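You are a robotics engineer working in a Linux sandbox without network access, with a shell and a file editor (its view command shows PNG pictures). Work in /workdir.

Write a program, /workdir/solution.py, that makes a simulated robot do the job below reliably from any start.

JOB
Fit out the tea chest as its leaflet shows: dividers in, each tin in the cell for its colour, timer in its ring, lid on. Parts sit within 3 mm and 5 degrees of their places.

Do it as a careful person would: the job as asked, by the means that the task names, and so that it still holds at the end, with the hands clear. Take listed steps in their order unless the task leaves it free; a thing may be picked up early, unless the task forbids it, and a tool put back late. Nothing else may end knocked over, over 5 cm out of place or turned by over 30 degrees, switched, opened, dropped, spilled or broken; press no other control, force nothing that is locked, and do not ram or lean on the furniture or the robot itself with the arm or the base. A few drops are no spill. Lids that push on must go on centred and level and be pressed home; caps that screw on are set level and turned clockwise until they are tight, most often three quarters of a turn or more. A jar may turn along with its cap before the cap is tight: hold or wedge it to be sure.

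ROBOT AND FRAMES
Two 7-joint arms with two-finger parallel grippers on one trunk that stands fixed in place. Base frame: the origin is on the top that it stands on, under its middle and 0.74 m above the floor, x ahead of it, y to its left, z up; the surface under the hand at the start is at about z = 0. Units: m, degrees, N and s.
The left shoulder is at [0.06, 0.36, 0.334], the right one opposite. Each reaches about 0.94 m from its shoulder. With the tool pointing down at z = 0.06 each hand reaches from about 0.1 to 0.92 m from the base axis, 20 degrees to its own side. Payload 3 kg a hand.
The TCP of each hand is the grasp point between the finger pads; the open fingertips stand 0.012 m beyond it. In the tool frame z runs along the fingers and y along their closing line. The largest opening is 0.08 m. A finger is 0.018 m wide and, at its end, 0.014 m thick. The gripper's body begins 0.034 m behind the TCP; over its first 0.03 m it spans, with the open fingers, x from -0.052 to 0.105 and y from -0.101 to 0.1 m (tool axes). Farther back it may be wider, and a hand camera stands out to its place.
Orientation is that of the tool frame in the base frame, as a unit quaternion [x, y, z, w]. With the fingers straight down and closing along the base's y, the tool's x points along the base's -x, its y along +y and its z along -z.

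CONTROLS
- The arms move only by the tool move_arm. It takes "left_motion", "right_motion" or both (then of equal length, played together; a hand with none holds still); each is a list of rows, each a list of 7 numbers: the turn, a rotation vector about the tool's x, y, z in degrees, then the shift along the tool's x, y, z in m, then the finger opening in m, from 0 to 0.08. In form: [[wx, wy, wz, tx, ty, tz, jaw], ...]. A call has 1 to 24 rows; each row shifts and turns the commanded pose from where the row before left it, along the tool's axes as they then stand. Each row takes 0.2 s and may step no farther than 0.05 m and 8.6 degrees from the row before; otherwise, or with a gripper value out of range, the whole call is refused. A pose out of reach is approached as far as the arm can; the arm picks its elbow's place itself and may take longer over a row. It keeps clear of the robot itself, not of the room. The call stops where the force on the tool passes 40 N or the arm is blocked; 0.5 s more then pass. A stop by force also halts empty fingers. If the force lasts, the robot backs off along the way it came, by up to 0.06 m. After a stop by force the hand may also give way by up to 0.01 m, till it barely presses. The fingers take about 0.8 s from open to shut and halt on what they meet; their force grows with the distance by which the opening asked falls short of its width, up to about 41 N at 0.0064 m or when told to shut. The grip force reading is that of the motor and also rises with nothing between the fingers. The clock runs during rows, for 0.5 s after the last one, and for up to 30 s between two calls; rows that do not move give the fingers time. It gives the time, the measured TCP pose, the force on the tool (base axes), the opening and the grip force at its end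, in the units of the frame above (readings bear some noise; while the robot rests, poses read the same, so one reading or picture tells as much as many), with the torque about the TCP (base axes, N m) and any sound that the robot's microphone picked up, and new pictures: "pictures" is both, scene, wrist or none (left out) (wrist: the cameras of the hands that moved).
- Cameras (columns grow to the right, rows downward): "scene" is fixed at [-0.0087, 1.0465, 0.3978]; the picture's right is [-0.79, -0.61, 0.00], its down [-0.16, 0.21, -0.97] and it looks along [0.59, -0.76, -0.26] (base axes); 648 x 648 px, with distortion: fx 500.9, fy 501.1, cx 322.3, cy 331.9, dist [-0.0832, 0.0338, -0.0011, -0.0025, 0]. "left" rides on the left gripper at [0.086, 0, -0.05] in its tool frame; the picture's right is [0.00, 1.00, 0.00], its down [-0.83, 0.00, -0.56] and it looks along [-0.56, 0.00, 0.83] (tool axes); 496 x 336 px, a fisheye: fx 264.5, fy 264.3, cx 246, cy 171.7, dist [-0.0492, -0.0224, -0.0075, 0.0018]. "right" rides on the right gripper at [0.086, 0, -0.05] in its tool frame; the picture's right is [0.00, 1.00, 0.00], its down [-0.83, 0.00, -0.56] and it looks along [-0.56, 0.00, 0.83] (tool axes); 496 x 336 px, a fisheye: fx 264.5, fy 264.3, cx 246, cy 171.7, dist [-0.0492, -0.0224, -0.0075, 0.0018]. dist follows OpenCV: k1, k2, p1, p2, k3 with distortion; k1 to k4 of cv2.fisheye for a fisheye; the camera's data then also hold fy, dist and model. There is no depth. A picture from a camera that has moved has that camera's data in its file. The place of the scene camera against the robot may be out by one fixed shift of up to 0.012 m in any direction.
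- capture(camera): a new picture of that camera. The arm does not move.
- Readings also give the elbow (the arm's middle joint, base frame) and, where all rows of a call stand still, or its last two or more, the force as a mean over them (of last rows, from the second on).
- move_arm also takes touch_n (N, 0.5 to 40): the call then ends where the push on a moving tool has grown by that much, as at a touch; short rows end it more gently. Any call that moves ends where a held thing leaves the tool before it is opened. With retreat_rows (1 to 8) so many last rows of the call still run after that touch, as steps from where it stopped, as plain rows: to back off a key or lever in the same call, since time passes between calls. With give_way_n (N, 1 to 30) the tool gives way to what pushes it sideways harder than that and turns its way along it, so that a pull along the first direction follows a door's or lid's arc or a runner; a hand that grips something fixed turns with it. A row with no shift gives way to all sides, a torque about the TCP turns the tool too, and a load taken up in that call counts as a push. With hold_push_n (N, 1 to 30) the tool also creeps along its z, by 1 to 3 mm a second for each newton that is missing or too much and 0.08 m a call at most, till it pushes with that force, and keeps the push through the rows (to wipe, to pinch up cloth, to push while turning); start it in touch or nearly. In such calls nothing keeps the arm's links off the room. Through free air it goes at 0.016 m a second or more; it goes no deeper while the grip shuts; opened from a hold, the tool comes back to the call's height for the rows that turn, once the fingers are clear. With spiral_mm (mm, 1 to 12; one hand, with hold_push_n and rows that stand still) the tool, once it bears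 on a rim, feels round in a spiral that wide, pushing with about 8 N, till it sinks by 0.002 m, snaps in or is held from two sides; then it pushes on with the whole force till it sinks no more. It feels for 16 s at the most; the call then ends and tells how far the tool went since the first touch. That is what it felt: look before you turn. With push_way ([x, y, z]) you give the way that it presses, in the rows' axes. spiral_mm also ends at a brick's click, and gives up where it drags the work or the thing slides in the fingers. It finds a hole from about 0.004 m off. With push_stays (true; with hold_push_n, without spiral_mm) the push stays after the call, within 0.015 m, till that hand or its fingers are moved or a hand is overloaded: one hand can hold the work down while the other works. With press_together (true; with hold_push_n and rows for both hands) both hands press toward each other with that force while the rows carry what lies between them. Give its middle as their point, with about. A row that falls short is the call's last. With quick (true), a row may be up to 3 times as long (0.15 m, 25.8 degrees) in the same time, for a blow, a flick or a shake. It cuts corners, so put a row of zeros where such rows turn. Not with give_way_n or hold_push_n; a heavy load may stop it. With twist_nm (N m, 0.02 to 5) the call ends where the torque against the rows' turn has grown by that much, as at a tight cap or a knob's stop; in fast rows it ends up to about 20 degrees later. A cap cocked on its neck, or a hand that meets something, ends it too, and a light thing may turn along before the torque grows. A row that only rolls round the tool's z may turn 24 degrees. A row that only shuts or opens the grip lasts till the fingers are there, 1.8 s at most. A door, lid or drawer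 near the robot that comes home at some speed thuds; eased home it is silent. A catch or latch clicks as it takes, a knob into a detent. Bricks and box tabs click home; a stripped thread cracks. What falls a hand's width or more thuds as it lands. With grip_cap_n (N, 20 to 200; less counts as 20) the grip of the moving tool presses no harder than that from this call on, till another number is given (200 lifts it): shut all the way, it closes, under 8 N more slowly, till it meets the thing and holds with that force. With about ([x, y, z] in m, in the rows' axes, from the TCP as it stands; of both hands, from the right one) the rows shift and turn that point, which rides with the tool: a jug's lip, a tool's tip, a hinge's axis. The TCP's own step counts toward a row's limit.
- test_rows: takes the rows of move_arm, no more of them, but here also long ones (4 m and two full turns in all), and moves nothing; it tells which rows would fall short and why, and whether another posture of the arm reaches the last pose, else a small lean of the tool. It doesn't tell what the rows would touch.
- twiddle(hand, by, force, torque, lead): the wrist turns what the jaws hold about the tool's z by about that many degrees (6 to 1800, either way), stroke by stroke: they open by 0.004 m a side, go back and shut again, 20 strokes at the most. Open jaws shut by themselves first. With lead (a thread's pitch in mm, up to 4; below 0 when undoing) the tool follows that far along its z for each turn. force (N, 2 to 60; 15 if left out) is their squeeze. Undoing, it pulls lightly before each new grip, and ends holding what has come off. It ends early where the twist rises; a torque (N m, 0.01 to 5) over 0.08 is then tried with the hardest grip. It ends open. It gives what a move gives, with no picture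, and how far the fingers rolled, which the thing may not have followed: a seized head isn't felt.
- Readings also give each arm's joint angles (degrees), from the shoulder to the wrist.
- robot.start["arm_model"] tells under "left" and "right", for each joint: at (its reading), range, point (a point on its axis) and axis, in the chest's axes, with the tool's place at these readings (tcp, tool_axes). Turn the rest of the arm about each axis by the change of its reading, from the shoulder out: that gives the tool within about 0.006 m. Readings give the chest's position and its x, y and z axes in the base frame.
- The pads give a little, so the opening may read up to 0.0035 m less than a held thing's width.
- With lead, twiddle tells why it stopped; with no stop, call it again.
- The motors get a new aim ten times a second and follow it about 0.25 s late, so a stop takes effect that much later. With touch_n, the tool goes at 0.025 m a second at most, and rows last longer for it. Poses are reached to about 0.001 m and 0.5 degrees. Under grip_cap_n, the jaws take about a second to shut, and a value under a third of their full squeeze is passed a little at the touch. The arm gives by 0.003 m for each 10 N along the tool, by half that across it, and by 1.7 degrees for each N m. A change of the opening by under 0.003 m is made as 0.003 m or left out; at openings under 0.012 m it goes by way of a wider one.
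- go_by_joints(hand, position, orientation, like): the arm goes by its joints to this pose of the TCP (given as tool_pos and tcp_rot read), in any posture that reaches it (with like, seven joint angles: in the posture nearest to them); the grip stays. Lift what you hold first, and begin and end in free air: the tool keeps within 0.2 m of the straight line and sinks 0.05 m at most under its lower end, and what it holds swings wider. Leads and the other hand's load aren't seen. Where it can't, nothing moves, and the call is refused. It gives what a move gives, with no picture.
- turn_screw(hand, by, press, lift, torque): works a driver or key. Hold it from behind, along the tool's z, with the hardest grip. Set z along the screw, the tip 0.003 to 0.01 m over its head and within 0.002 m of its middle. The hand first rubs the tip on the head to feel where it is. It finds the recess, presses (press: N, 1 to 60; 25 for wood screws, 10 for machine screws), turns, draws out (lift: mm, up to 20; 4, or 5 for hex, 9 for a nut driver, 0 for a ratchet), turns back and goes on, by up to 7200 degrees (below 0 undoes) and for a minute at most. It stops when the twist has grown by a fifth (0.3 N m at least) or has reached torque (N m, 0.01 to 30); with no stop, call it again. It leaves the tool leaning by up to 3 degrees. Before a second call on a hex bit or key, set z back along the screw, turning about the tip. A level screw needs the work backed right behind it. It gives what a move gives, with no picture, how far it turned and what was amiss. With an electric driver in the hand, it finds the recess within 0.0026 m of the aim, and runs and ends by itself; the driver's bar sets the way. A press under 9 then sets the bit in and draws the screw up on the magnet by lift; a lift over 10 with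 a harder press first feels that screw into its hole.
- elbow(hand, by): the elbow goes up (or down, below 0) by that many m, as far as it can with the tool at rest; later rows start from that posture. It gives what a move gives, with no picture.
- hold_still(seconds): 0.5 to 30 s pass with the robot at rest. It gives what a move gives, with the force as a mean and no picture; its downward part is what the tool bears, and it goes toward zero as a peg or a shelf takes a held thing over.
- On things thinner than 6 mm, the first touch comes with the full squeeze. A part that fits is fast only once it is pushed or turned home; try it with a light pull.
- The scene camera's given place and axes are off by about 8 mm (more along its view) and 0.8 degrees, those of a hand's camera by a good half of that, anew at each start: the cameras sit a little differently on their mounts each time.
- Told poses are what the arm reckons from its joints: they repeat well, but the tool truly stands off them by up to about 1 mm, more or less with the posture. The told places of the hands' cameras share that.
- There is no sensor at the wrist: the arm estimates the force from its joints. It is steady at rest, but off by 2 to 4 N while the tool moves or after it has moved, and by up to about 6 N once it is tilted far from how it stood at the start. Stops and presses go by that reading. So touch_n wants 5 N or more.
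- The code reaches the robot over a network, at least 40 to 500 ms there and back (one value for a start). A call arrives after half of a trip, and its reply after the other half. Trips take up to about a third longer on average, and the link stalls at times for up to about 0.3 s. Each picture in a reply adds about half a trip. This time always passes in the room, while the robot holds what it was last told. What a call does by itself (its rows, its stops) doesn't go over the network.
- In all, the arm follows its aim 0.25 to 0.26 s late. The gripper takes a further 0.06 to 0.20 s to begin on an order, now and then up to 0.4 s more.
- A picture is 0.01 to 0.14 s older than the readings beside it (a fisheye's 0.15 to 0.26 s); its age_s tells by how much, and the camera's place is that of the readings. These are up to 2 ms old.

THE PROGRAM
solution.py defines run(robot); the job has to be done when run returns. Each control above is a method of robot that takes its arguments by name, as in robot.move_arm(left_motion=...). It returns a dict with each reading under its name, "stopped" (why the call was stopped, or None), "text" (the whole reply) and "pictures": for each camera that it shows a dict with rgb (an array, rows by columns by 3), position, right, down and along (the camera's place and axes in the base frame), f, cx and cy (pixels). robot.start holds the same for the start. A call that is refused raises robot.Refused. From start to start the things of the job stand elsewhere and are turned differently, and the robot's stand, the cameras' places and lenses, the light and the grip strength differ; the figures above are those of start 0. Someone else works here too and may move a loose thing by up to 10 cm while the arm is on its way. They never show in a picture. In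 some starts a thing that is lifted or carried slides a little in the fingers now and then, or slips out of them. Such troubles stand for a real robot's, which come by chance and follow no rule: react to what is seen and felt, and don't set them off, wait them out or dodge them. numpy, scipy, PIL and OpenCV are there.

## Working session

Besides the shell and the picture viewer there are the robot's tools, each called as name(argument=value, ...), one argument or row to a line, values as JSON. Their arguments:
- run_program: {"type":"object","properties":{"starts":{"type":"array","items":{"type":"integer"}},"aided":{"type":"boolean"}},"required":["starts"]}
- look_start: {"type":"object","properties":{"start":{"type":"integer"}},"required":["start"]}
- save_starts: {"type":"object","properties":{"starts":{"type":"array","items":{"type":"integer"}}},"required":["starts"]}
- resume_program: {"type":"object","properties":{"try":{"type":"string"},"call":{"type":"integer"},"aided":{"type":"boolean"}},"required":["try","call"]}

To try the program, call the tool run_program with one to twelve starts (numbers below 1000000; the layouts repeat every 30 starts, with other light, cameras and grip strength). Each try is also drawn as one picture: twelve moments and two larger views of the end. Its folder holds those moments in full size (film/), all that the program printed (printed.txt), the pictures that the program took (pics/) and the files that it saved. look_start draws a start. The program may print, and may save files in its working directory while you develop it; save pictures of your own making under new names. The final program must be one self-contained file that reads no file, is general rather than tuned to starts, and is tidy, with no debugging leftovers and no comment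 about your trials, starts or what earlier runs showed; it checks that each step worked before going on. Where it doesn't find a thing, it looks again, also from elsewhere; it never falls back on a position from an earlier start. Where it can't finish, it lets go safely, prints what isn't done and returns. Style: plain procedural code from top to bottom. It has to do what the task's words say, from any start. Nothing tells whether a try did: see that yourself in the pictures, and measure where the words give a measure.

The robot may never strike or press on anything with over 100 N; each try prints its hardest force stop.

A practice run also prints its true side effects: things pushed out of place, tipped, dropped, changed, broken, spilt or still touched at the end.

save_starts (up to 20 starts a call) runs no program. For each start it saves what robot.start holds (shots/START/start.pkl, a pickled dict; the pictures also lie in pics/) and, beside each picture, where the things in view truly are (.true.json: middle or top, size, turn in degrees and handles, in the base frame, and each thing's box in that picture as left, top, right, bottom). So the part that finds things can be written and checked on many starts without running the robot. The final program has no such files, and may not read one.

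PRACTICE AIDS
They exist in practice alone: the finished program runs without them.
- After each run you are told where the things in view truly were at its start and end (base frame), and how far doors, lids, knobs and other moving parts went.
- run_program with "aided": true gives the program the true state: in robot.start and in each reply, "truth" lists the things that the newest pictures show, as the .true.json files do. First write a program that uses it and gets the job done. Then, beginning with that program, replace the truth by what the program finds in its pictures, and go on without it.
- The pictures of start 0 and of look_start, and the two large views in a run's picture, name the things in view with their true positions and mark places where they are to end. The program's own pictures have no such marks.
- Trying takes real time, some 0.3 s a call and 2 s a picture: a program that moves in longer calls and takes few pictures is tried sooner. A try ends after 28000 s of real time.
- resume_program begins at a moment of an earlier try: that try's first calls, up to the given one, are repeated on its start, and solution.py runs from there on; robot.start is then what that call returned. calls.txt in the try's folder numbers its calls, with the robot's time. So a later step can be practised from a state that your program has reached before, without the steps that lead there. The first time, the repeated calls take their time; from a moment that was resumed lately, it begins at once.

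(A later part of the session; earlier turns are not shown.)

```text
 89  !! elbow None {'left hand out of reach, approached as far as the arm can': 'row 1'} [-1.5, -0.6, 0.6] [0.4008, 0.0415, 0.1221] 0.0034
 89  elbow left [-0.8, -49.6, -38.3, 151.5, -29.6, 73.2, -18.6] 0.5881 -> [-24.6, -40.6, -18.5, 152.8, -13.0, 66.6, -33.6] 0.6251 tool moved 0.2 mm
 89  fit [83, 86] long divider 208 0.76 d(0.2 -2.3 -1.5 | -0.1 -0.1 -1.7); chest 817 0.87 d(-0.0 0.1 -0.9 | -0.0 0.1 0.1) 
 91  fit [91] long divider 79 0.43 d(0.0 0.1 0.0 | -0.0 0.0 -0.0); chest 617 0.96 d(0.1 -0.2 0.1 | -0.0 0.0 0.0) 
 92  approach True h60 part in chest (-1.3 -1.6 70.8 | 179.7 -0.0 0.0) F [-1.4, -0.3, 2.0]
 93  approach True h54 part in chest (-1.0 -0.9 65.2 | 179.7 -0.0 0.0) F [-2.2, 0.2, 1.3]
 94    !! move_arm stopped in row 6 (right hand): the force on the tool changed by as much as was asked; the commanded pose now lies on the row's line, as far along as the tool got {} [0.4, 2.1, 1.3] [0.3296, 0.096, 0.1031] 0.0034
 94   move short right by (16.5 1.4 -40.9 | 0.3 -0.1 0.1) joints [-68.2, -43.1, 127.3, 112.9, 23.7, 63.9, -48.0]
 94  approach False h1 part in chest (-2.3 -0.2 54.7 | 179.8 -0.1 -0.2) F [0.4, 2.1, 1.3]
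 95  set_jaw 0.0120 -> 0.0124 0.1 N
 97  !! elbow None {'right hand out of reach, approached as far as the arm can': 'row 1'} [-1.9, 0.2, 0.1] [0.3297, 0.0946, 0.1326] 0.0124
 97  elbow right [-66.0, -40.1, 124.4, 113.3, 21.5, 66.4, -47.6] 0.546 -> [-92.9, -26.9, 154.2, 114.1, -0.3, 63.2, -32.1] 0.5821 tool moved 0.2 mm
100  fit [100] long divider 117 0.30 d(0.0 -1.2 0.3 | 0.2 0.2 -0.5) AT(-0.0 1.2 10.3 | -179.8 0.2 -0.5); chest 388 0.84 d(-0.1 0.4 0.3 | 0.1 0.1 0.1) 
100 > pick_up right first short divider t=148 real 213
120  plan_grasp s27 [104.  46.   0.] open 0.022
123  fit [123] first short divider 70 0.97 d(-0.9 -1.4 0.0 | -0.1 -0.0 0.0) 
125  fit [125] first short divider 135 0.84 d(0.1 -0.1 0.2 | 0.1 -0.0 -0.0) 
127  set_jaw 0.0000 -> 0.0040 25.3 N
128 > set_in right first short divider t=164 real 241
136 set_in FAILED
not done: first short divider
136 end real 246

start 18: the program ran to its end; ended at 535 s after 441 calls; force stops 1, the hardest at 47 N; side effects: none; picture: runs/011_start18/film.png
truly, at the start (base frame, m): tea chest middle [0.348, -0.058, 0.031], turned -95.0 degrees; long divider middle [0.218, -0.401, 0.029], turned -78.0 degrees; short divider middle [0.258, -0.35, 0.029], turned 12.0 degrees; short divider middle [0.306, -0.339, 0.029], turned 12.0 degrees; red tea tin middle [0.421, 0.367, 0.041], turned 7.0 degrees; green tea tin middle [0.328, 0.305, 0.041], turned 66.0 degrees; blue tea tin middle [0.476, 0.276, 0.041], turned -112.0 degrees; yellow tea tin middle [0.253, 0.287, 0.041], turned -79.0 degrees; black tea tin middle [0.364, 0.211, 0.041], turned -79.0 degrees; orange tea tin middle [0.272, 0.193, 0.041], turned -79.0 degrees; sand timer middle [0.325, -0.494, 0.039], turned -124.0 degrees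; tea chest lid middle [0.417, -0.348, 0.034], turned -78.0 degrees; tea chest leaflet middle [0.581, -0.059, 0.133], turned -90.0 degrees; instant coffee jar lid middle [0.92, 0.22, 0.256], turned 180.0 degrees; coffee bean jar lid middle [0.92, 0.1, 0.256], turned 180.0 degrees; instant coffee jar middle [0.92, 0.22, 0.19], turned 180.0 degrees
truly, at the end (base frame, m): tea chest middle [0.342, -0.007, 0.031], turned -91.0 degrees; long divider middle [0.343, 0.017, 0.035], turned 89.0 degrees; red tea tin middle [0.375, 0.076, 0.047], turned -91.0 degrees; green tea tin middle [0.372, 0.016, 0.047], turned -1.0 degrees; blue tea tin middle [0.37, -0.044, 0.047], turned 179.0 degrees; yellow tea tin middle [0.321, 0.078, 0.077], turned 179.0 degrees; orange tea tin middle [-0.02, 0.093, 0.027], turned -179.0 degrees; tea chest lid middle [0.307, -0.055, 0.084], turned -91.0 degrees; parts tray middle [0.342, -0.374, 0.01], turned -78.0 degrees
 right by (-1.7 -1.8 -14.7 | -0.1 0.3 -1.9) joints [-64.6, -8.1, 112.3, 146.5, 24.6, 37.7, 32.6]
430  approach False h16 part in chest (-0.4 3.6 84.4 | -0.2 1.9 -0.2) F [0.3, -4.1, 1.5]
431    !! move_arm stopped in row 2 (right hand): the force on the tool changed by as much as was asked; the commanded pose now lies on the row's line, as far along as the tool got {'stops so far': '1, the hardest at 47 N'} [0.2, -3.1, 0.0] [0.3498, -0.0417, 0.1405] 0.0278
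431   move short right by (-0.9 -1.8 -21.0 | -0.1 0.4 -1.6) joints [-64.4, -8.3, 112.1, 146.4, 24.5, 37.9, 32.6]
431  approach False h10 part in chest (-0.3 3.6 84.7 | -0.1 1.6 -0.3) F [0.2, -3.1, 0.0]
432    !! move_arm stopped in row 2 (right hand): the force on the tool changed by as much as was asked; the commanded pose now lies on the row's line, as far along as the tool got {'stops so far': '1, the hardest at 47 N'} [0.8, -0.7, -1.5] [0.3495, -0.0422, 0.14] 0.0278
432   move short right by (0.6 -2.5 -29.6 | -0.1 0.1 -1.8) joints [-64.1, -8.2, 111.9, 146.6, 24.5, 37.6, 32.7]
432  approach False h1 part in chest (0.1 3.6 84.2 | -0.1 1.8 -0.1) F [0.8, -0.7, -1.5]
433   !! move_arm stopped in row 4 (right hand): the force on the tool changed by as much as was asked; the commanded pose now lies on the row's line, as far along as the tool got {'stops so far': '1, the hardest at 47 N'} [0.4, -0.5, -1.5] [0.3496, -0.0425, 0.1397] 0.0278
433  move short right by (1.6 -0.2 -11.6 | -0.1 0.2 0.5) joints [-64.2, -8.7, 111.9, 146.3, 24.8, 38.2, 32.3]
434   !! move_arm None {'stops so far': '1, the hardest at 47 N'} [0.0, -1.1, -0.7] [0.3489, -0.0423, 0.1395] 0.0362
434  set_jaw 0.0360 -> 0.0362 0.3 N
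435   !! move_arm None {'stops so far': '1, the hardest at 47 N'} [-1.1, -0.3, -2.8] [0.3494, -0.0416, 0.1696] 0.0359
436  !! elbow None {'right hand out of reach, approached as far as the arm can': 'row 1', 'stops so far': '1, the hardest at 47 N'} [-1.0, -0.3, -2.9] [0.3494, -0.0416, 0.1696] 0.0359
436  elbow right [-59.6, 5.0, 105.0, 146.6, 3.0, 40.0, 48.5] 0.6508 -> [-59.6, 5.0, 105.0, 146.6, 3.1, 40.0, 48.5] 0.6508 tool moved 0.0 mm
438    !! move_arm None {'stops so far': '1, the hardest at 47 N'} [-0.5, 0.6, -2.6] [0.2995, -0.095, 0.2415] 0.0799
439  fit [439] lid 124 0.44 d(0.0 5.1 3.6 | 0.8 -1.1 0.9) AT(0.0 5.1 57.6 | 0.8 -1.1 0.9); chest 78 0.06 d(8.9 -1.8 0.0 | 3.4 0.0 0.0) 
441   !! move_arm None {'stops so far': '1, the hardest at 47 N'} [-0.5, 2.1, -1.4] [0.299, -0.5992, 0.3412] 0.0799
441 end real 890

start 21: the program ran to its end; ended at 407 s after 328 calls; force stops 0; side effects: teas black is still touched; picture: runs/011_start21/film.png
truly, at the start (base frame, m): tea chest middle [0.368, 0.057, 0.031], turned -96.0 degrees; long divider middle [0.216, -0.344, 0.029], turned -78.0 degrees; short divider middle [0.256, -0.292, 0.029], turned 12.0 degrees; short divider middle [0.305, -0.281, 0.029], turned 12.0 degrees; red tea tin middle [0.419, 0.462, 0.041], turned 12.0 degrees; green tea tin middle [0.349, 0.404, 0.041], turned -81.0 degrees; blue tea tin middle [0.468, 0.328, 0.041], turned 18.0 degrees; yellow tea tin middle [0.234, 0.395, 0.041], turned 177.0 degrees; black tea tin middle [0.395, 0.28, 0.041], turned 101.0 degrees; orange tea tin middle [0.271, 0.294, 0.041], turned -81.0 degrees; sand timer middle [0.305, -0.404, 0.039], turned -78.0 degrees; tea chest lid middle [0.415, -0.29, 0.034], turned -78.0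 degrees; tea chest leaflet middle [0.579, 0.0, 0.133], turned -89.0 degrees; filter hopper middle [0.93, 0.04, 0.313], turned 40.0 degrees; filter jug lid middle [0.93, 0.04, 0.393], turned 40.0 degrees; water filter jug middle [0.946, 0.054, 0.225], turned 40.0 degrees
truly, at the end (base frame, m): tea chest middle [0.353, 0.055, 0.031], turned -86.0 degrees; long divider middle [0.352, 0.081, 0.058], turned 93.0 degrees; short divider middle [0.352, 0.107, 0.077], turned 94.0 degrees; short divider middle [0.356, 0.048, 0.068], turned 94.0 degrees; red tea tin middle [0.379, 0.14, 0.047], turned -86.0 degrees; green tea tin middle [0.387, 0.019, 0.071], turned -180.0 degrees; blue tea tin middle [0.411, 0.072, 0.107], turned -112.0 degrees; yellow tea tin middle [0.315, 0.138, 0.075], turned 93.0 degrees; black tea tin middle [0.349, 0.104, 0.133], turned -13.0 degrees; orange tea tin middle [0.271, 0.294, 0.041], turned -81.0 degrees; sand timer middle [0.305, -0.404, 0.039], turned -78.0 degrees; tea chest lid middle [0.416, -0.29, 0.034], turned -78.0 degrees; tea chest leaflet middle [0.579, 0.0, 0.133], turned -89.0 degrees; parts tray middle [0.358, 0.37, 0.007], turned -81.0 degrees; parts tray middle [0.342, -0.316, 0.01], turned -78.0 degrees
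as far along as the tool got {} [-0.5, 1.0, -1.5] [0.3961, 0.0167, 0.1509] 0.0329
250   move short left by (7.3 3.3 -66.5 | -0.3 0.5 -0.9) joints [27.7, 8.7, 19.5, 137.3, -17.5, 40.6, -34.8]
250  approach False h1 part in chest (62.9 33.3 77.6 | 0.2 0.5 0.9) F [-0.5, 1.0, -1.5]
251  set_jaw 0.0420 -> 0.0419 0.0 N
255  fit [255] blue tin 29 0.14 d(-0.1 0.2 0.1 | 0.3 0.0 -0.1) AT(60.1 30.3 10.1 | 0.3 0.0 -0.1); chest 269 0.69 d(-0.5 -0.2 0.2 | 0.0 0.0 0.0) 
255 > pick_up left yellow tin t=345 real 547
293  plan_grasp s0 [13. 25.  2.] open 0.052
296  fit [296] yellow tin 136 0.69 d(-0.1 -0.5 -0.2 | -0.1 0.0 0.0) 
298  fit [298] yellow tin 166 0.64 d(0.5 -0.1 0.2 | -0.1 0.2 0.1) 
300  set_jaw 0.0000 -> 0.0332 34.0 N
301 > set_in left yellow tin t=366 real 588
306  fit [306] yellow tin 135 0.79 d(0.2 0.7 0.8 | -0.2 0.5 1.0); chest 194 0.71 d(-0.2 -0.1 -0.1 | 0.0 -0.0 0.0) 
307  approach True h60 part in chest (-60.2 -30.6 70.3 | 179.8 0.0 0.5) F [-0.7, 1.2, -0.2]
308  approach True h54 part in chest (-60.1 -30.7 64.5 | 179.8 0.0 0.5) F [-0.8, -0.6, 0.6]
309    !! move_arm stopped in row 9 (left hand): the force on the tool changed by as much as was asked; the commanded pose now lies on the row's line, as far along as the tool got {} [-0.6, 1.5, -1.3] [0.3455, 0.1441, 0.1138] 0.0331
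309   move short left by (13.9 0.2 -28.7 | 0.6 0.0 0.4) joints [-45.6, -57.0, 98.4, 146.7, 47.2, 63.0, -71.9]
309  approach False h1 part in chest (-59.8 -31.2 42.6 | 179.7 0.1 0.6) F [-0.6, 1.5, -1.3]
310  set_jaw 0.0420 -> 0.0421 0.0 N
312  !! elbow None {'left hand out of reach, approached as far as the arm can': 'row 1'} [-1.3, -0.1, 0.0] [0.3003, -0.6008, 0.3375] 0.08
312  elbow left [-42.5, -56.3, 92.6, 146.9, 43.4, 66.3, -71.0] 0.506 -> [-38.9, -5.8, 83.0, 149.7, -12.7, 52.5, -27.3] 0.649 tool moved 0.4 mm
315  fit [315] yellow tin 3 0.00 d(-0.0 -0.1 0.1 | 0.0 0.0 -0.0) AT(-60.2 -30.0 10.1 | -180.0 0.0 -0.0); chest 249 0.63 d(0.2 0.0 0.2 | -0.0 -0.0 -0.1) 
315 > pick_up left black tin t=388 real 633
317  plan_grasp s0 [11. 10.  1.] open 0.052
320  fit [320] black tin 150 0.76 d(0.5 -0.3 -0.3 | 0.1 0.0 0.0) 
322  fit [322] black tin 187 0.79 d(-0.1 -0.2 -0.0 | -0.1 0.1 -0.2) 
324  set_jaw 0.0000 -> 0.0333 33.7 N
325 > set_in left black tin t=401 real 649
328   move short left by (-3.5 3.0 -5.3 | 0.5 -0.1 -1.3) joints [-25.2, -11.6, 74.7, 152.7, 5.5, 36.2, -52.5]
328  travel FAILED left (340.9 84.0 147.9 | 84.2 -9.8 -180.0)
328 set_in FAILED
not done: black tin
328 end real 662

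start 25: the program ran to its end; ended at 326 s after 252 calls; force stops 0; side effects: none; picture: runs/011_start25/film.png
truly, at the start (base frame, m): tea chest middle [0.317, 0.05, 0.031], turned -87.0 degrees; long divider middle [0.184, -0.328, 0.029], turned -78.0 degrees; short divider middle [0.224, -0.277, 0.029], turned 12.0 degrees; short divider middle [0.273, -0.266, 0.029], turned 12.0 degrees; red tea tin middle [0.428, 0.49, 0.041], turned 141.0 degrees; green tea tin middle [0.299, 0.495, 0.041], turned -118.0 degrees; blue tea tin middle [0.429, 0.363, 0.041], turned -80.0 degrees; yellow tea tin middle [0.208, 0.391, 0.041], turned -58.0 degrees; black tea tin middle [0.336, 0.347, 0.041], turned -80.0 degrees; orange tea tin middle [0.244, 0.331, 0.041], turned -80.0 degrees; sand timer middle [0.272, -0.389, 0.039], turned -78.0 degrees; tea chest lid middle [0.383, -0.275, 0.034], turned -78.0 degrees; tea chest leaflet middle [0.548, 0.014, 0.133], turned -90.0 degrees; filter hopper middle [0.88, 0.04, 0.313], turned 40.0 degrees; water filter jug middle [0.896, 0.054, 0.225], turned 40.0 degrees; parts tray middle [0.33, 0.408, 0.007], turned -80.0 degrees
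truly, at the end (base frame, m): tea chest middle [0.317, 0.05, 0.031], turned -87.0 degrees; long divider middle [0.315, 0.074, 0.035], turned -87.0 degrees; short divider middle [0.313, 0.104, 0.035], turned 93.0 degrees; short divider middle [0.318, 0.044, 0.035], turned 94.0 degrees; red tea tin middle [0.342, 0.135, 0.047], turned 3.0 degrees; green tea tin middle [0.299, 0.495, 0.041], turned -118.0 degrees; blue tea tin middle [0.429, 0.363, 0.041], turned -80.0 degrees; yellow tea tin middle [0.208, 0.391, 0.041], turned -58.0 degrees; black tea tin middle [0.336, 0.347, 0.041], turned -80.0 degrees; orange tea tin middle [0.244, 0.331, 0.041], turned -80.0 degrees; sand timer middle [0.272, -0.389, 0.039], turned -78.0 degrees; tea chest lid middle [0.384, -0.275, 0.034], turned -78.0 degrees; parts tray middle [0.33, 0.408, 0.007], turned -80.0 degrees; wash-up caddy middle [0.395, 0.464, -0.232], turned -90.0 degrees; pot scrubber middle [0.508, 0.467, -0.208], turned -90.0 degrees; parts tray middle [0.31, -0.302, 0.01], turned -78.0 degrees
> [-42.5, -38.4, -2.2, 153.2, -1.5, 65.1, -43.9] 0.6329 tool moved 0.1 mm
202  fit [196, 199] second short divider 108 0.73 d(1.5 0.1 -0.2 | 0.1 -0.2 -0.4); chest 722 0.84 d(-0.8 -1.0 -0.1 | 0.1 0.1 -0.2) 
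204  fit [204] second short divider 46 0.50 d(-0.0 -0.1 -0.0 | -0.0 0.0 0.1); chest 605 0.92 d(0.0 -0.1 -0.2 | -0.0 -0.1 -0.1) 
205  approach True h60 part in chest (30.5 0.1 70.1 | 90.3 0.4 0.1) F [0.2, 0.5, -0.7]
206  approach True h54 part in chest (29.7 -0.4 64.4 | 90.3 0.4 0.1) F [0.9, -0.2, -0.1]
207  approach True h1 part in chest (29.5 0.2 11.3 | 90.2 0.3 0.1) F [-0.2, 0.7, 0.2]
208  set_jaw 0.0120 -> 0.0122 0.0 N
213  fit [213] second short divider 67 0.31 d(0.0 1.0 0.3 | -2.0 0.5 -1.8) AT(29.1 0.0 10.3 | 88.0 0.5 -1.8); chest 349 0.87 d(0.4 1.3 0.4 | -0.0 -0.0 0.2) 
215 > pick_up left red tin t=274 real 444
217  plan_grasp s0 [50. 11. -0.] open 0.052
220  fit [220] red tin 154 0.95 d(0.2 -0.7 -0.6 | 0.3 -0.0 -0.3) 
222  fit [222] red tin 189 0.84 d(0.4 -0.3 -0.3 | -0.1 0.0 -0.3) 
224  set_jaw 0.0000 -> 0.0331 45.3 N
225 > set_in left red tin t=286 real 460
230  fit [230] red tin 168 0.93 d(0.4 1.0 0.8 | 0.1 -0.6 -0.8); chest 258 0.96 d(-1.4 -1.2 -0.0 | -0.2 -0.1 -0.2) 
231  approach True h60 part in chest (-60.4 30.7 70.9 | 90.2 -0.3 -0.2) F [-0.1, 0.2, -0.1]
232  approach True h54 part in chest (-60.5 30.7 64.4 | 90.2 -0.3 -0.2) F [-0.6, 1.4, -1.0]
233  approach True h1 part in chest (-59.4 30.4 11.3 | 90.2 -0.3 -0.2) F [-0.4, -0.5, 0.2]
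234  set_jaw 0.0420 -> 0.0420 0.0 N
236  !! elbow None {'left hand out of reach, approached as far as the arm can': 'row 1'} [0.6, 1.7, 0.1] [0.302, -0.5993, 0.3395] 0.0792
239  fit [239] red tin 18 0.89 d(0.8 0.9 0.7 | 0.4 0.5 -0.8) AT(-61.1 30.9 10.7 | 90.4 0.5 -0.8); chest 300 0.80 d(0.1 0.6 0.5 | 0.2 0.0 0.1) 
239 > pick_up left green tin t=310 real 500
241  plan_grasp s0 [62. 10. -0.] open 0.052
244  fit [244] green tin 153 0.88 d(-0.8 -0.2 -0.4 | -0.1 0.0 -0.0) 
246  fit [246] green tin 188 0.90 d(-0.0 -0.3 -0.2 | -0.2 0.3 -0.0) 
248  set_jaw 0.0000 -> 0.0331 44.7 N
249 > set_in left green tin t=324 real 519
252    !! move_arm stopped in row 4 (left hand): the held thing left the tool; the commanded pose is now the measured one {} [-0.6, -0.5, 0.0] [0.3033, 0.498, 0.1737] 0.0
252   move short left by (422.2 -18.0 51.1 | -146.5 18.7 5.8) joints [-46.6, -27.6, 17.8, 170.2, 18.4, 46.6, 15.9]
252  travel FAILED left (344.8 75.0 149.2 | 93.2 -10.2 179.9)
252 set_in FAILED
not done: green tin
252 end real 521

start 28: the program ran to its end; ended at 425 s after 410 calls; force stops 0; side effects: none; picture: runs/011_start28/film.png
truly, at the start (base frame, m): tea chest middle [0.314, -0.007, 0.031], turned -89.0 degrees; long divider middle [0.22, -0.341, 0.029], turned -78.0 degrees; short divider middle [0.26, -0.29, 0.029], turned 12.0 degrees; short divider middle [0.309, -0.279, 0.029], turned 12.0 degrees; red tea tin middle [0.43, 0.422, 0.041], turned 160.0 degrees; green tea tin middle [0.317, 0.362, 0.041], turned -143.0 degrees; blue tea tin middle [0.469, 0.288, 0.041], turned -161.0 degrees; yellow tea tin middle [0.221, 0.305, 0.041], turned -98.0 degrees; black tea tin middle [0.354, 0.255, 0.041], turned -78.0 degrees; orange tea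 tin middle [0.262, 0.235, 0.041], turned -78.0 degrees; sand timer middle [0.506, -0.46, 0.035], turned 75.0 degrees; tea chest lid middle [0.419, -0.289, 0.034], turned -78.0 degrees; tea chest leaflet middle [0.585, 0.0, 0.133], turned -90.0 degrees; parts tray middle [0.345, 0.315, 0.007], turned -78.0 degrees; instant coffee jar lid middle [0.92, 0.27, 0.256], turned 180.0 degrees; instant coffee jar middle [0.92, 0.27, 0.19], turned 180.0 degrees
truly, at the end (base frame, m): tea chest middle [0.314, -0.007, 0.031], turned -89.0 degrees; long divider middle [0.313, 0.017, 0.035], turned 91.0 degrees; short divider middle [0.313, 0.047, 0.035], turned 91.0 degrees; short divider middle [0.314, -0.014, 0.035], turned 91.0 degrees; red tea tin middle [0.343, 0.077, 0.047], turned 91.0 degrees; green tea tin middle [0.344, 0.018, 0.047], turned 91.0 degrees; blue tea tin middle [0.344, -0.043, 0.047], turned 91.0 degrees; yellow tea tin middle [0.221, 0.305, 0.041], turned -98.0 degrees; black tea tin middle [0.354, 0.255, 0.041], turned -78.0 degrees; orange tea tin middle [0.262, 0.235, 0.041], turned -78.0 degrees; sand timer middle [0.506, -0.46, 0.035], turned 75.0 degrees; tea chest lid middle [0.42, -0.289, 0.034], turned -78.0 degrees; parts tray middle [0.345, 0.315, 0.007], turned -78.0 degrees; parts tray middle [0.345, -0.314, 0.01], turned -78.0 degrees
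ue h54 part in chest (0.1 30.2 64.4 | 179.9 0.1 -0.1) F [4.0, -1.7, 0.4]
227  approach True h1 part in chest (-0.5 30.9 11.4 | 179.9 0.1 -0.1) F [1.3, -2.8, 0.1]
228  set_jaw 0.0420 -> 0.0422 0.0 N
230  !! elbow None {'left hand out of reach, approached as far as the arm can': 'row 1'} [0.4, 0.1, -0.2] [0.2987, -0.6002, 0.3385] 0.0799
230  elbow left [-8.9, 19.9, 58.4, 140.6, -36.4, 42.8, -10.1] 0.6159 -> [26.8, 10.8, 24.0, 142.1, -18.5, 37.3, -22.7] 0.6299 tool moved 0.1 mm
233  fit [233] green tin 5 0.80 d(0.2 -1.1 0.7 | -0.0 0.1 1.1) AT(-0.2 31.2 10.7 | 180.0 0.1 1.1); chest 294 0.76 d(-0.6 0.2 0.2 | 0.1 0.0 -0.0) 
233 > pick_up left blue tin t=326 real 506
235  plan_grasp s0 [19. 10.  0.] open 0.052
238  fit [238] blue tin 158 0.84 d(-0.2 -0.3 -0.3 | -0.1 0.0 0.0) 
240  fit [240] blue tin 195 0.92 d(-0.3 0.2 -0.4 | 0.0 0.2 0.1) 
242  set_jaw 0.0000 -> 0.0333 28.8 N
243 > set_in left blue tin t=339 real 524
247  fit [247] blue tin 181 0.98 d(-0.8 1.6 0.6 | -0.1 0.6 0.1); chest 250 0.95 d(0.8 -0.3 -0.4 | -0.1 0.0 0.1) 
248  approach True h60 part in chest (61.3 29.7 71.2 | -180.0 0.3 -0.0) F [0.4, -1.6, 1.9]
249  approach True h54 part in chest (61.2 29.7 64.7 | -180.0 0.3 -0.0) F [1.6, -1.6, 0.4]
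250  approach True h1 part in chest (60.4 29.8 11.9 | -180.0 0.3 -0.0) F [-0.7, -1.1, 2.2]
251  set_jaw 0.0420 -> 0.0422 0.1 N
255  fit [255] blue tin 20 0.75 d(-2.5 -1.0 1.5 | -0.2 -2.1 0.6) AT(62.7 31.1 11.5 | 179.8 -2.1 0.6); chest 282 0.75 d(-0.6 0.4 0.2 | 0.1 0.0 -0.0) 
255 > pick_up left yellow tin t=360 real 557
318  plan_grasp s0 [-9. 36. -1.] open 0.052
321  fit [321] yellow tin 85 0.95 d(-0.3 0.7 -0.3 | 0.1 -0.0 -0.0) 
323  fit [323] yellow tin 166 0.58 d(0.2 -0.3 -0.5 | -0.3 0.0 0.1) 
323 pick_up FAILED
324 set_jaw 0.0520 -> 0.0521 0.1 N
325 travel FAILED left (172.7 383.7 316.9 | 121.0 -18.0 180.0)
332 travel FAILED left (134.0 271.8 316.9 | -159.0 -18.0 -180.0)
335 fit [328, 331, 335] yellow tin 129 0.78 d(-0.2 -1.1 0.9 | 0.2 0.3 -0.3) 
335 > pick_up left yellow tin t=392 real 614
393  plan_grasp s0 [-8. 35.  0.] open 0.052
396  fit [396] yellow tin 84 0.89 d(-0.1 0.0 -0.7 | -0.4 0.0 -0.0) 
398  fit [398] yellow tin 168 0.57 d(0.1 0.0 -0.9 | 0.4 -0.0 0.1) 
398 pick_up FAILED
399 set_jaw 0.0520 -> 0.0521 0.1 N
400 travel FAILED left (172.4 384.1 316.9 | 121.1 -18.0 180.0)
407 travel FAILED left (134.1 272.1 316.9 | -158.9 -18.0 -180.0)
410 fit [403, 406, 410] yellow tin 131 0.81 d(-0.4 -1.1 0.4 | 0.5 0.5 -0.4) 
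not done: yellow tin
410 end real 663
```

```bash
cd /workdir
cat > dev/tr.sh <<'E'
#!/bin/bash
# tr.sh run_dir from_pattern to_pattern
f=/workdir/runs/$1/trace.txt; [ -f $f ] || f=/workdir/runs/$1/printed.txt
sed -n "/$2/,/$3/p" $f | grep -v "elbow" | sed 's/; the commanded pose now lies.*got//; s/the force on the tool changed by as much as was asked/TOUCH/; s/ joints .*//' | cut -c1-${W:-170}
E
chmod +x dev/tr.sh; for s in 1 3 5 9 12 21; do echo == $s; dev/tr.sh 011_start$s "set_in right long" "pick_up right first" | grep -E "fit|approach|plan" | grep -v "h60"; done; for s in 0 18; do echo == $s;  dev/tr.sh 011_start$s "set_in right long" "pick_up left red" | grep -E "approach|plan|fit .*," | grep -v h60; done
```

```text
== 1
 89  fit [83, 86] long divider 235 0.70 d(1.4 -0.7 -1.1 | -0.1 -0.3 -0.1); chest 891 0.89 d(-0.5 0.0 -1.0 | 0.0 0.0 0.1) 
 91  fit [91] long divider 144 0.78 d(0.0 0.1 0.0 | -0.0 0.0 -0.0); chest 631 0.94 d(-0.2 -0.2 0.4 | -0.1 0.0 0.0) 
 93  approach True h54 part in chest (-1.3 -0.9 64.6 | 179.9 -0.3 -0.1) F [-0.9, 1.0, 0.6]
 94  approach False h1 part in chest (-2.0 -0.8 52.8 | 179.9 -0.3 -0.1) F [-1.4, 0.5, 1.4]
100  fit [100] long divider 116 0.28 d(0.0 -1.7 0.3 | -0.2 0.0 -1.2) AT(-0.0 1.7 10.3 | 179.8 0.0 -1.2); chest 391 0.76 d(0.3 0.3 0.0 | 0.1 0.0 0.0) 
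== 3
 85  fit [79, 82] long divider 217 0.78 d(0.8 -0.4 -1.5 | 0.1 0.0 0.1); chest 877 0.89 d(-0.6 0.6 -0.6 | 0.0 -0.0 0.0) 
 87  fit [87] long divider 140 0.67 d(-0.0 0.0 0.0 | 0.0 -0.0 -0.0); chest 570 0.96 d(0.3 -0.3 -0.1 | -0.0 0.1 0.2) 
 89  approach True h54 part in chest (-1.9 -0.7 64.7 | 179.8 -0.2 0.0) F [0.9, 0.4, 1.2]
 90  approach False h1 part in chest (-2.8 -0.8 53.6 | 179.9 -0.4 0.0) F [1.1, -0.1, 0.5]
 96  fit [96] long divider 111 0.58 d(-0.0 -4.3 1.4 | -5.3 -2.1 1.6) AT(0.0 4.3 11.4 | 174.7 -2.1 1.6); chest 360 0.84 d(-0.2 -0.2 0.2 | 0.1 0.1 0.0) 
== 5
 89  fit [83, 86] long divider 217 0.78 d(-1.2 -0.4 0.1 | 0.2 0.1 -0.8); chest 920 0.88 d(-0.4 0.3 -0.6 | -0.0 0.0 0.0) 
 91  fit [91] long divider 143 0.59 d(-0.0 0.0 0.0 | 0.0 -0.0 -0.0); chest 589 0.96 d(0.0 -0.4 -0.1 | -0.0 0.1 0.0) 
 93  approach True h54 part in chest (-1.7 0.9 64.7 | 179.9 -0.3 -0.1) F [-0.4, 0.8, 0.9]
 94  approach False h1 part in chest (-2.8 0.7 54.0 | 179.9 -0.3 -0.1) F [-0.7, 0.3, 0.7]
100  fit [100] long divider 123 0.32 d(-0.5 -0.8 0.1 | -2.1 -0.3 1.6) AT(0.5 0.8 10.1 | 177.9 -0.3 1.6); chest 372 0.82 d(0.5 0.2 0.2 | -0.0 -0.0 0.0) 
== 9
 84  fit [79, 82] long divider 232 0.81 d(-0.3 0.1 -1.0 | -0.2 -0.1 1.0); chest 843 0.87 d(0.3 -0.4 -1.0 | 0.1 -0.1 0.1) 
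 86  fit [86] long divider 144 0.65 d(0.0 0.0 -0.0 | 0.0 0.0 -0.0); chest 697 0.96 d(0.1 -0.4 0.2 | -0.1 0.0 0.0) 
 88  approach True h54 part in chest (-0.3 0.3 64.3 | -0.2 -0.1 -0.2) F [1.2, -0.8, 1.7]
 89  approach False h1 part in chest (-1.8 0.4 53.2 | -0.0 0.4 -0.1) F [0.8, -0.5, 1.0]
 95  fit [95] long divider 115 0.37 d(-0.0 1.3 0.5 | -0.8 0.4 -1.1) AT(-0.0 1.3 10.5 | -0.8 0.4 -1.1); chest 379 0.73 d(-0.3 1.1 0.3 | 0.1 0.1 0.2) 
== 12
245  fit [240, 243] long divider 257 0.83 d(1.6 -1.0 -0.6 | -0.0 0.1 0.2); chest 873 0.89 d(-0.5 0.1 -0.6 | 0.0 0.0 0.1) 
247  fit [247] long divider 183 0.68 d(-0.0 0.1 0.0 | -0.1 -0.0 -0.0); chest 651 0.97 d(0.2 -0.5 -0.2 | -0.0 0.1 0.1) 
249  approach True h54 part in chest (-2.0 -0.4 65.0 | 0.2 -0.1 -0.0) F [-2.0, 2.3, -1.9]
250  approach False h1 part in chest (-2.5 -0.2 48.3 | 0.1 0.2 0.1) F [-1.6, 1.1, -2.9]
256  fit [256] long divider 114 0.55 d(-0.0 5.8 2.2 | -4.8 2.2 -1.6) AT(-0.0 5.8 12.2 | -4.8 2.2 -1.6); chest 366 0.77 d(0.5 0.1 0.3 | 0.0 0.0 0.0) 
== 21
 99  fit [94, 97] long divider 188 0.81 d(1.9 0.7 -1.1 | -0.1 -0.2 -0.0); chest 938 0.88 d(-0.3 0.0 -0.8 | 0.0 0.0 0.1) 
101  fit [101] long divider 79 0.56 d(-0.0 -0.2 0.0 | 0.0 -0.0 0.1); chest 640 0.97 d(0.2 -0.7 -0.3 | -0.1 0.0 0.0) 
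103  approach True h54 part in chest (-1.1 0.1 63.6 | 179.9 -0.2 0.0) F [-1.3, -1.8, 0.4]
104  approach False h1 part in chest (-1.8 -0.2 53.8 | 179.9 -0.2 0.1) F [-1.0, -0.8, 1.6]
110  fit [110] long divider 114 0.13 d(-0.4 0.4 -0.3 | 2.8 0.6 0.0) AT(0.4 -0.4 9.7 | -177.2 0.6 0.0); chest 369 0.79 d(-0.1 0.6 0.0 | 0.0 -0.0 -0.1) 
== 0
127  fit [122, 125] long divider 259 0.83 d(-0.9 0.2 -1.1 | 0.4 -0.4 0.6); chest 774 0.87 d(0.4 -0.0 -1.1 | -0.0 0.1 0.0) 
131  approach True h54 part in chest (-0.8 -1.1 64.6 | -0.1 0.1 -0.4) F [-1.7, 0.4, -0.6]
132  approach True h7 part in chest (-1.1 -1.1 18.1 | -0.2 0.2 -0.2) F [0.7, -3.3, 2.3]
140  plan_grasp s27 [103.  25.  -0.] open 0.022
157  fit [152, 155] first short divider 186 0.80 d(0.7 0.1 -1.2 | 0.6 -0.4 0.4); chest 787 0.88 d(-0.1 -0.3 -0.4 | 0.0 -0.1 -0.3) 
161  approach True h54 part in chest (-30.5 -0.1 63.2 | 90.0 -0.1 0.1) F [0.6, 0.1, 0.0]
162  approach True h1 part in chest (-29.7 0.3 10.2 | 90.0 -0.1 0.1) F [-1.9, 1.6, 0.4]
170  plan_grasp s27 [104.  25.   0.] open 0.022
188  fit [182, 185] second short divider 197 0.83 d(0.0 0.1 -0.7 | 0.5 0.0 -0.1); chest 741 0.87 d(-0.0 -0.8 -0.0 | 0.0 0.0 -0.2) 
192  approach True h54 part in chest (28.9 -0.1 64.8 | 90.0 0.1 -0.3) F [-0.7, -1.1, 0.4]
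193  approach False h1 part in chest (29.5 -0.1 28.4 | 90.0 -0.0 -0.2) F [-0.3, 0.4, 2.7]
== 18
 87  fit [81, 84] long divider 264 0.75 d(-1.7 -0.4 -0.5 | -0.0 0.0 0.1); chest 820 0.90 d(-0.2 0.4 -0.2 | 0.0 0.1 -0.0) 
 91  approach True h54 part in chest (-0.7 -0.8 64.5 | 179.6 -0.0 0.1) F [-0.4, 0.3, -0.1]
 92  approach True h1 part in chest (-0.6 -0.2 10.7 | 179.9 -0.0 0.0) F [0.9, -0.2, -0.6]
124  plan_grasp s27 [-78.  46.   0.] open 0.022
142  fit [137, 140] first short divider 151 0.77 d(-0.5 -0.3 -0.5 | -0.1 0.2 -0.4); chest 761 0.87 d(-0.1 0.1 -0.1 | -0.1 -0.1 -0.1) 
146  approach True h54 part in chest (-29.3 -0.6 64.1 | 90.3 0.2 -0.2) F [0.0, 0.5, -1.2]
147  approach True h1 part in chest (-30.0 -0.5 11.0 | 90.3 0.2 -0.2) F [2.3, -0.8, 0.9]
159  plan_grasp s27 [-78.  32.   0.] open 0.022
176  fit [171, 174] second short divider 175 0.82 d(-0.7 -0.4 0.0 | 0.2 -0.3 -0.4); chest 738 0.91 d(-0.3 0.3 -0.0 | -0.1 -0.1 -0.1) 
180  approach True h54 part in chest (30.0 -0.2 64.6 | 90.1 -0.2 -0.2) F [0.0, -0.9, -0.2]
181  approach True h1 part in chest (29.6 0.4 11.8 | 90.1 -0.2 -0.2) F [-0.1, -0.9, -0.4]
```

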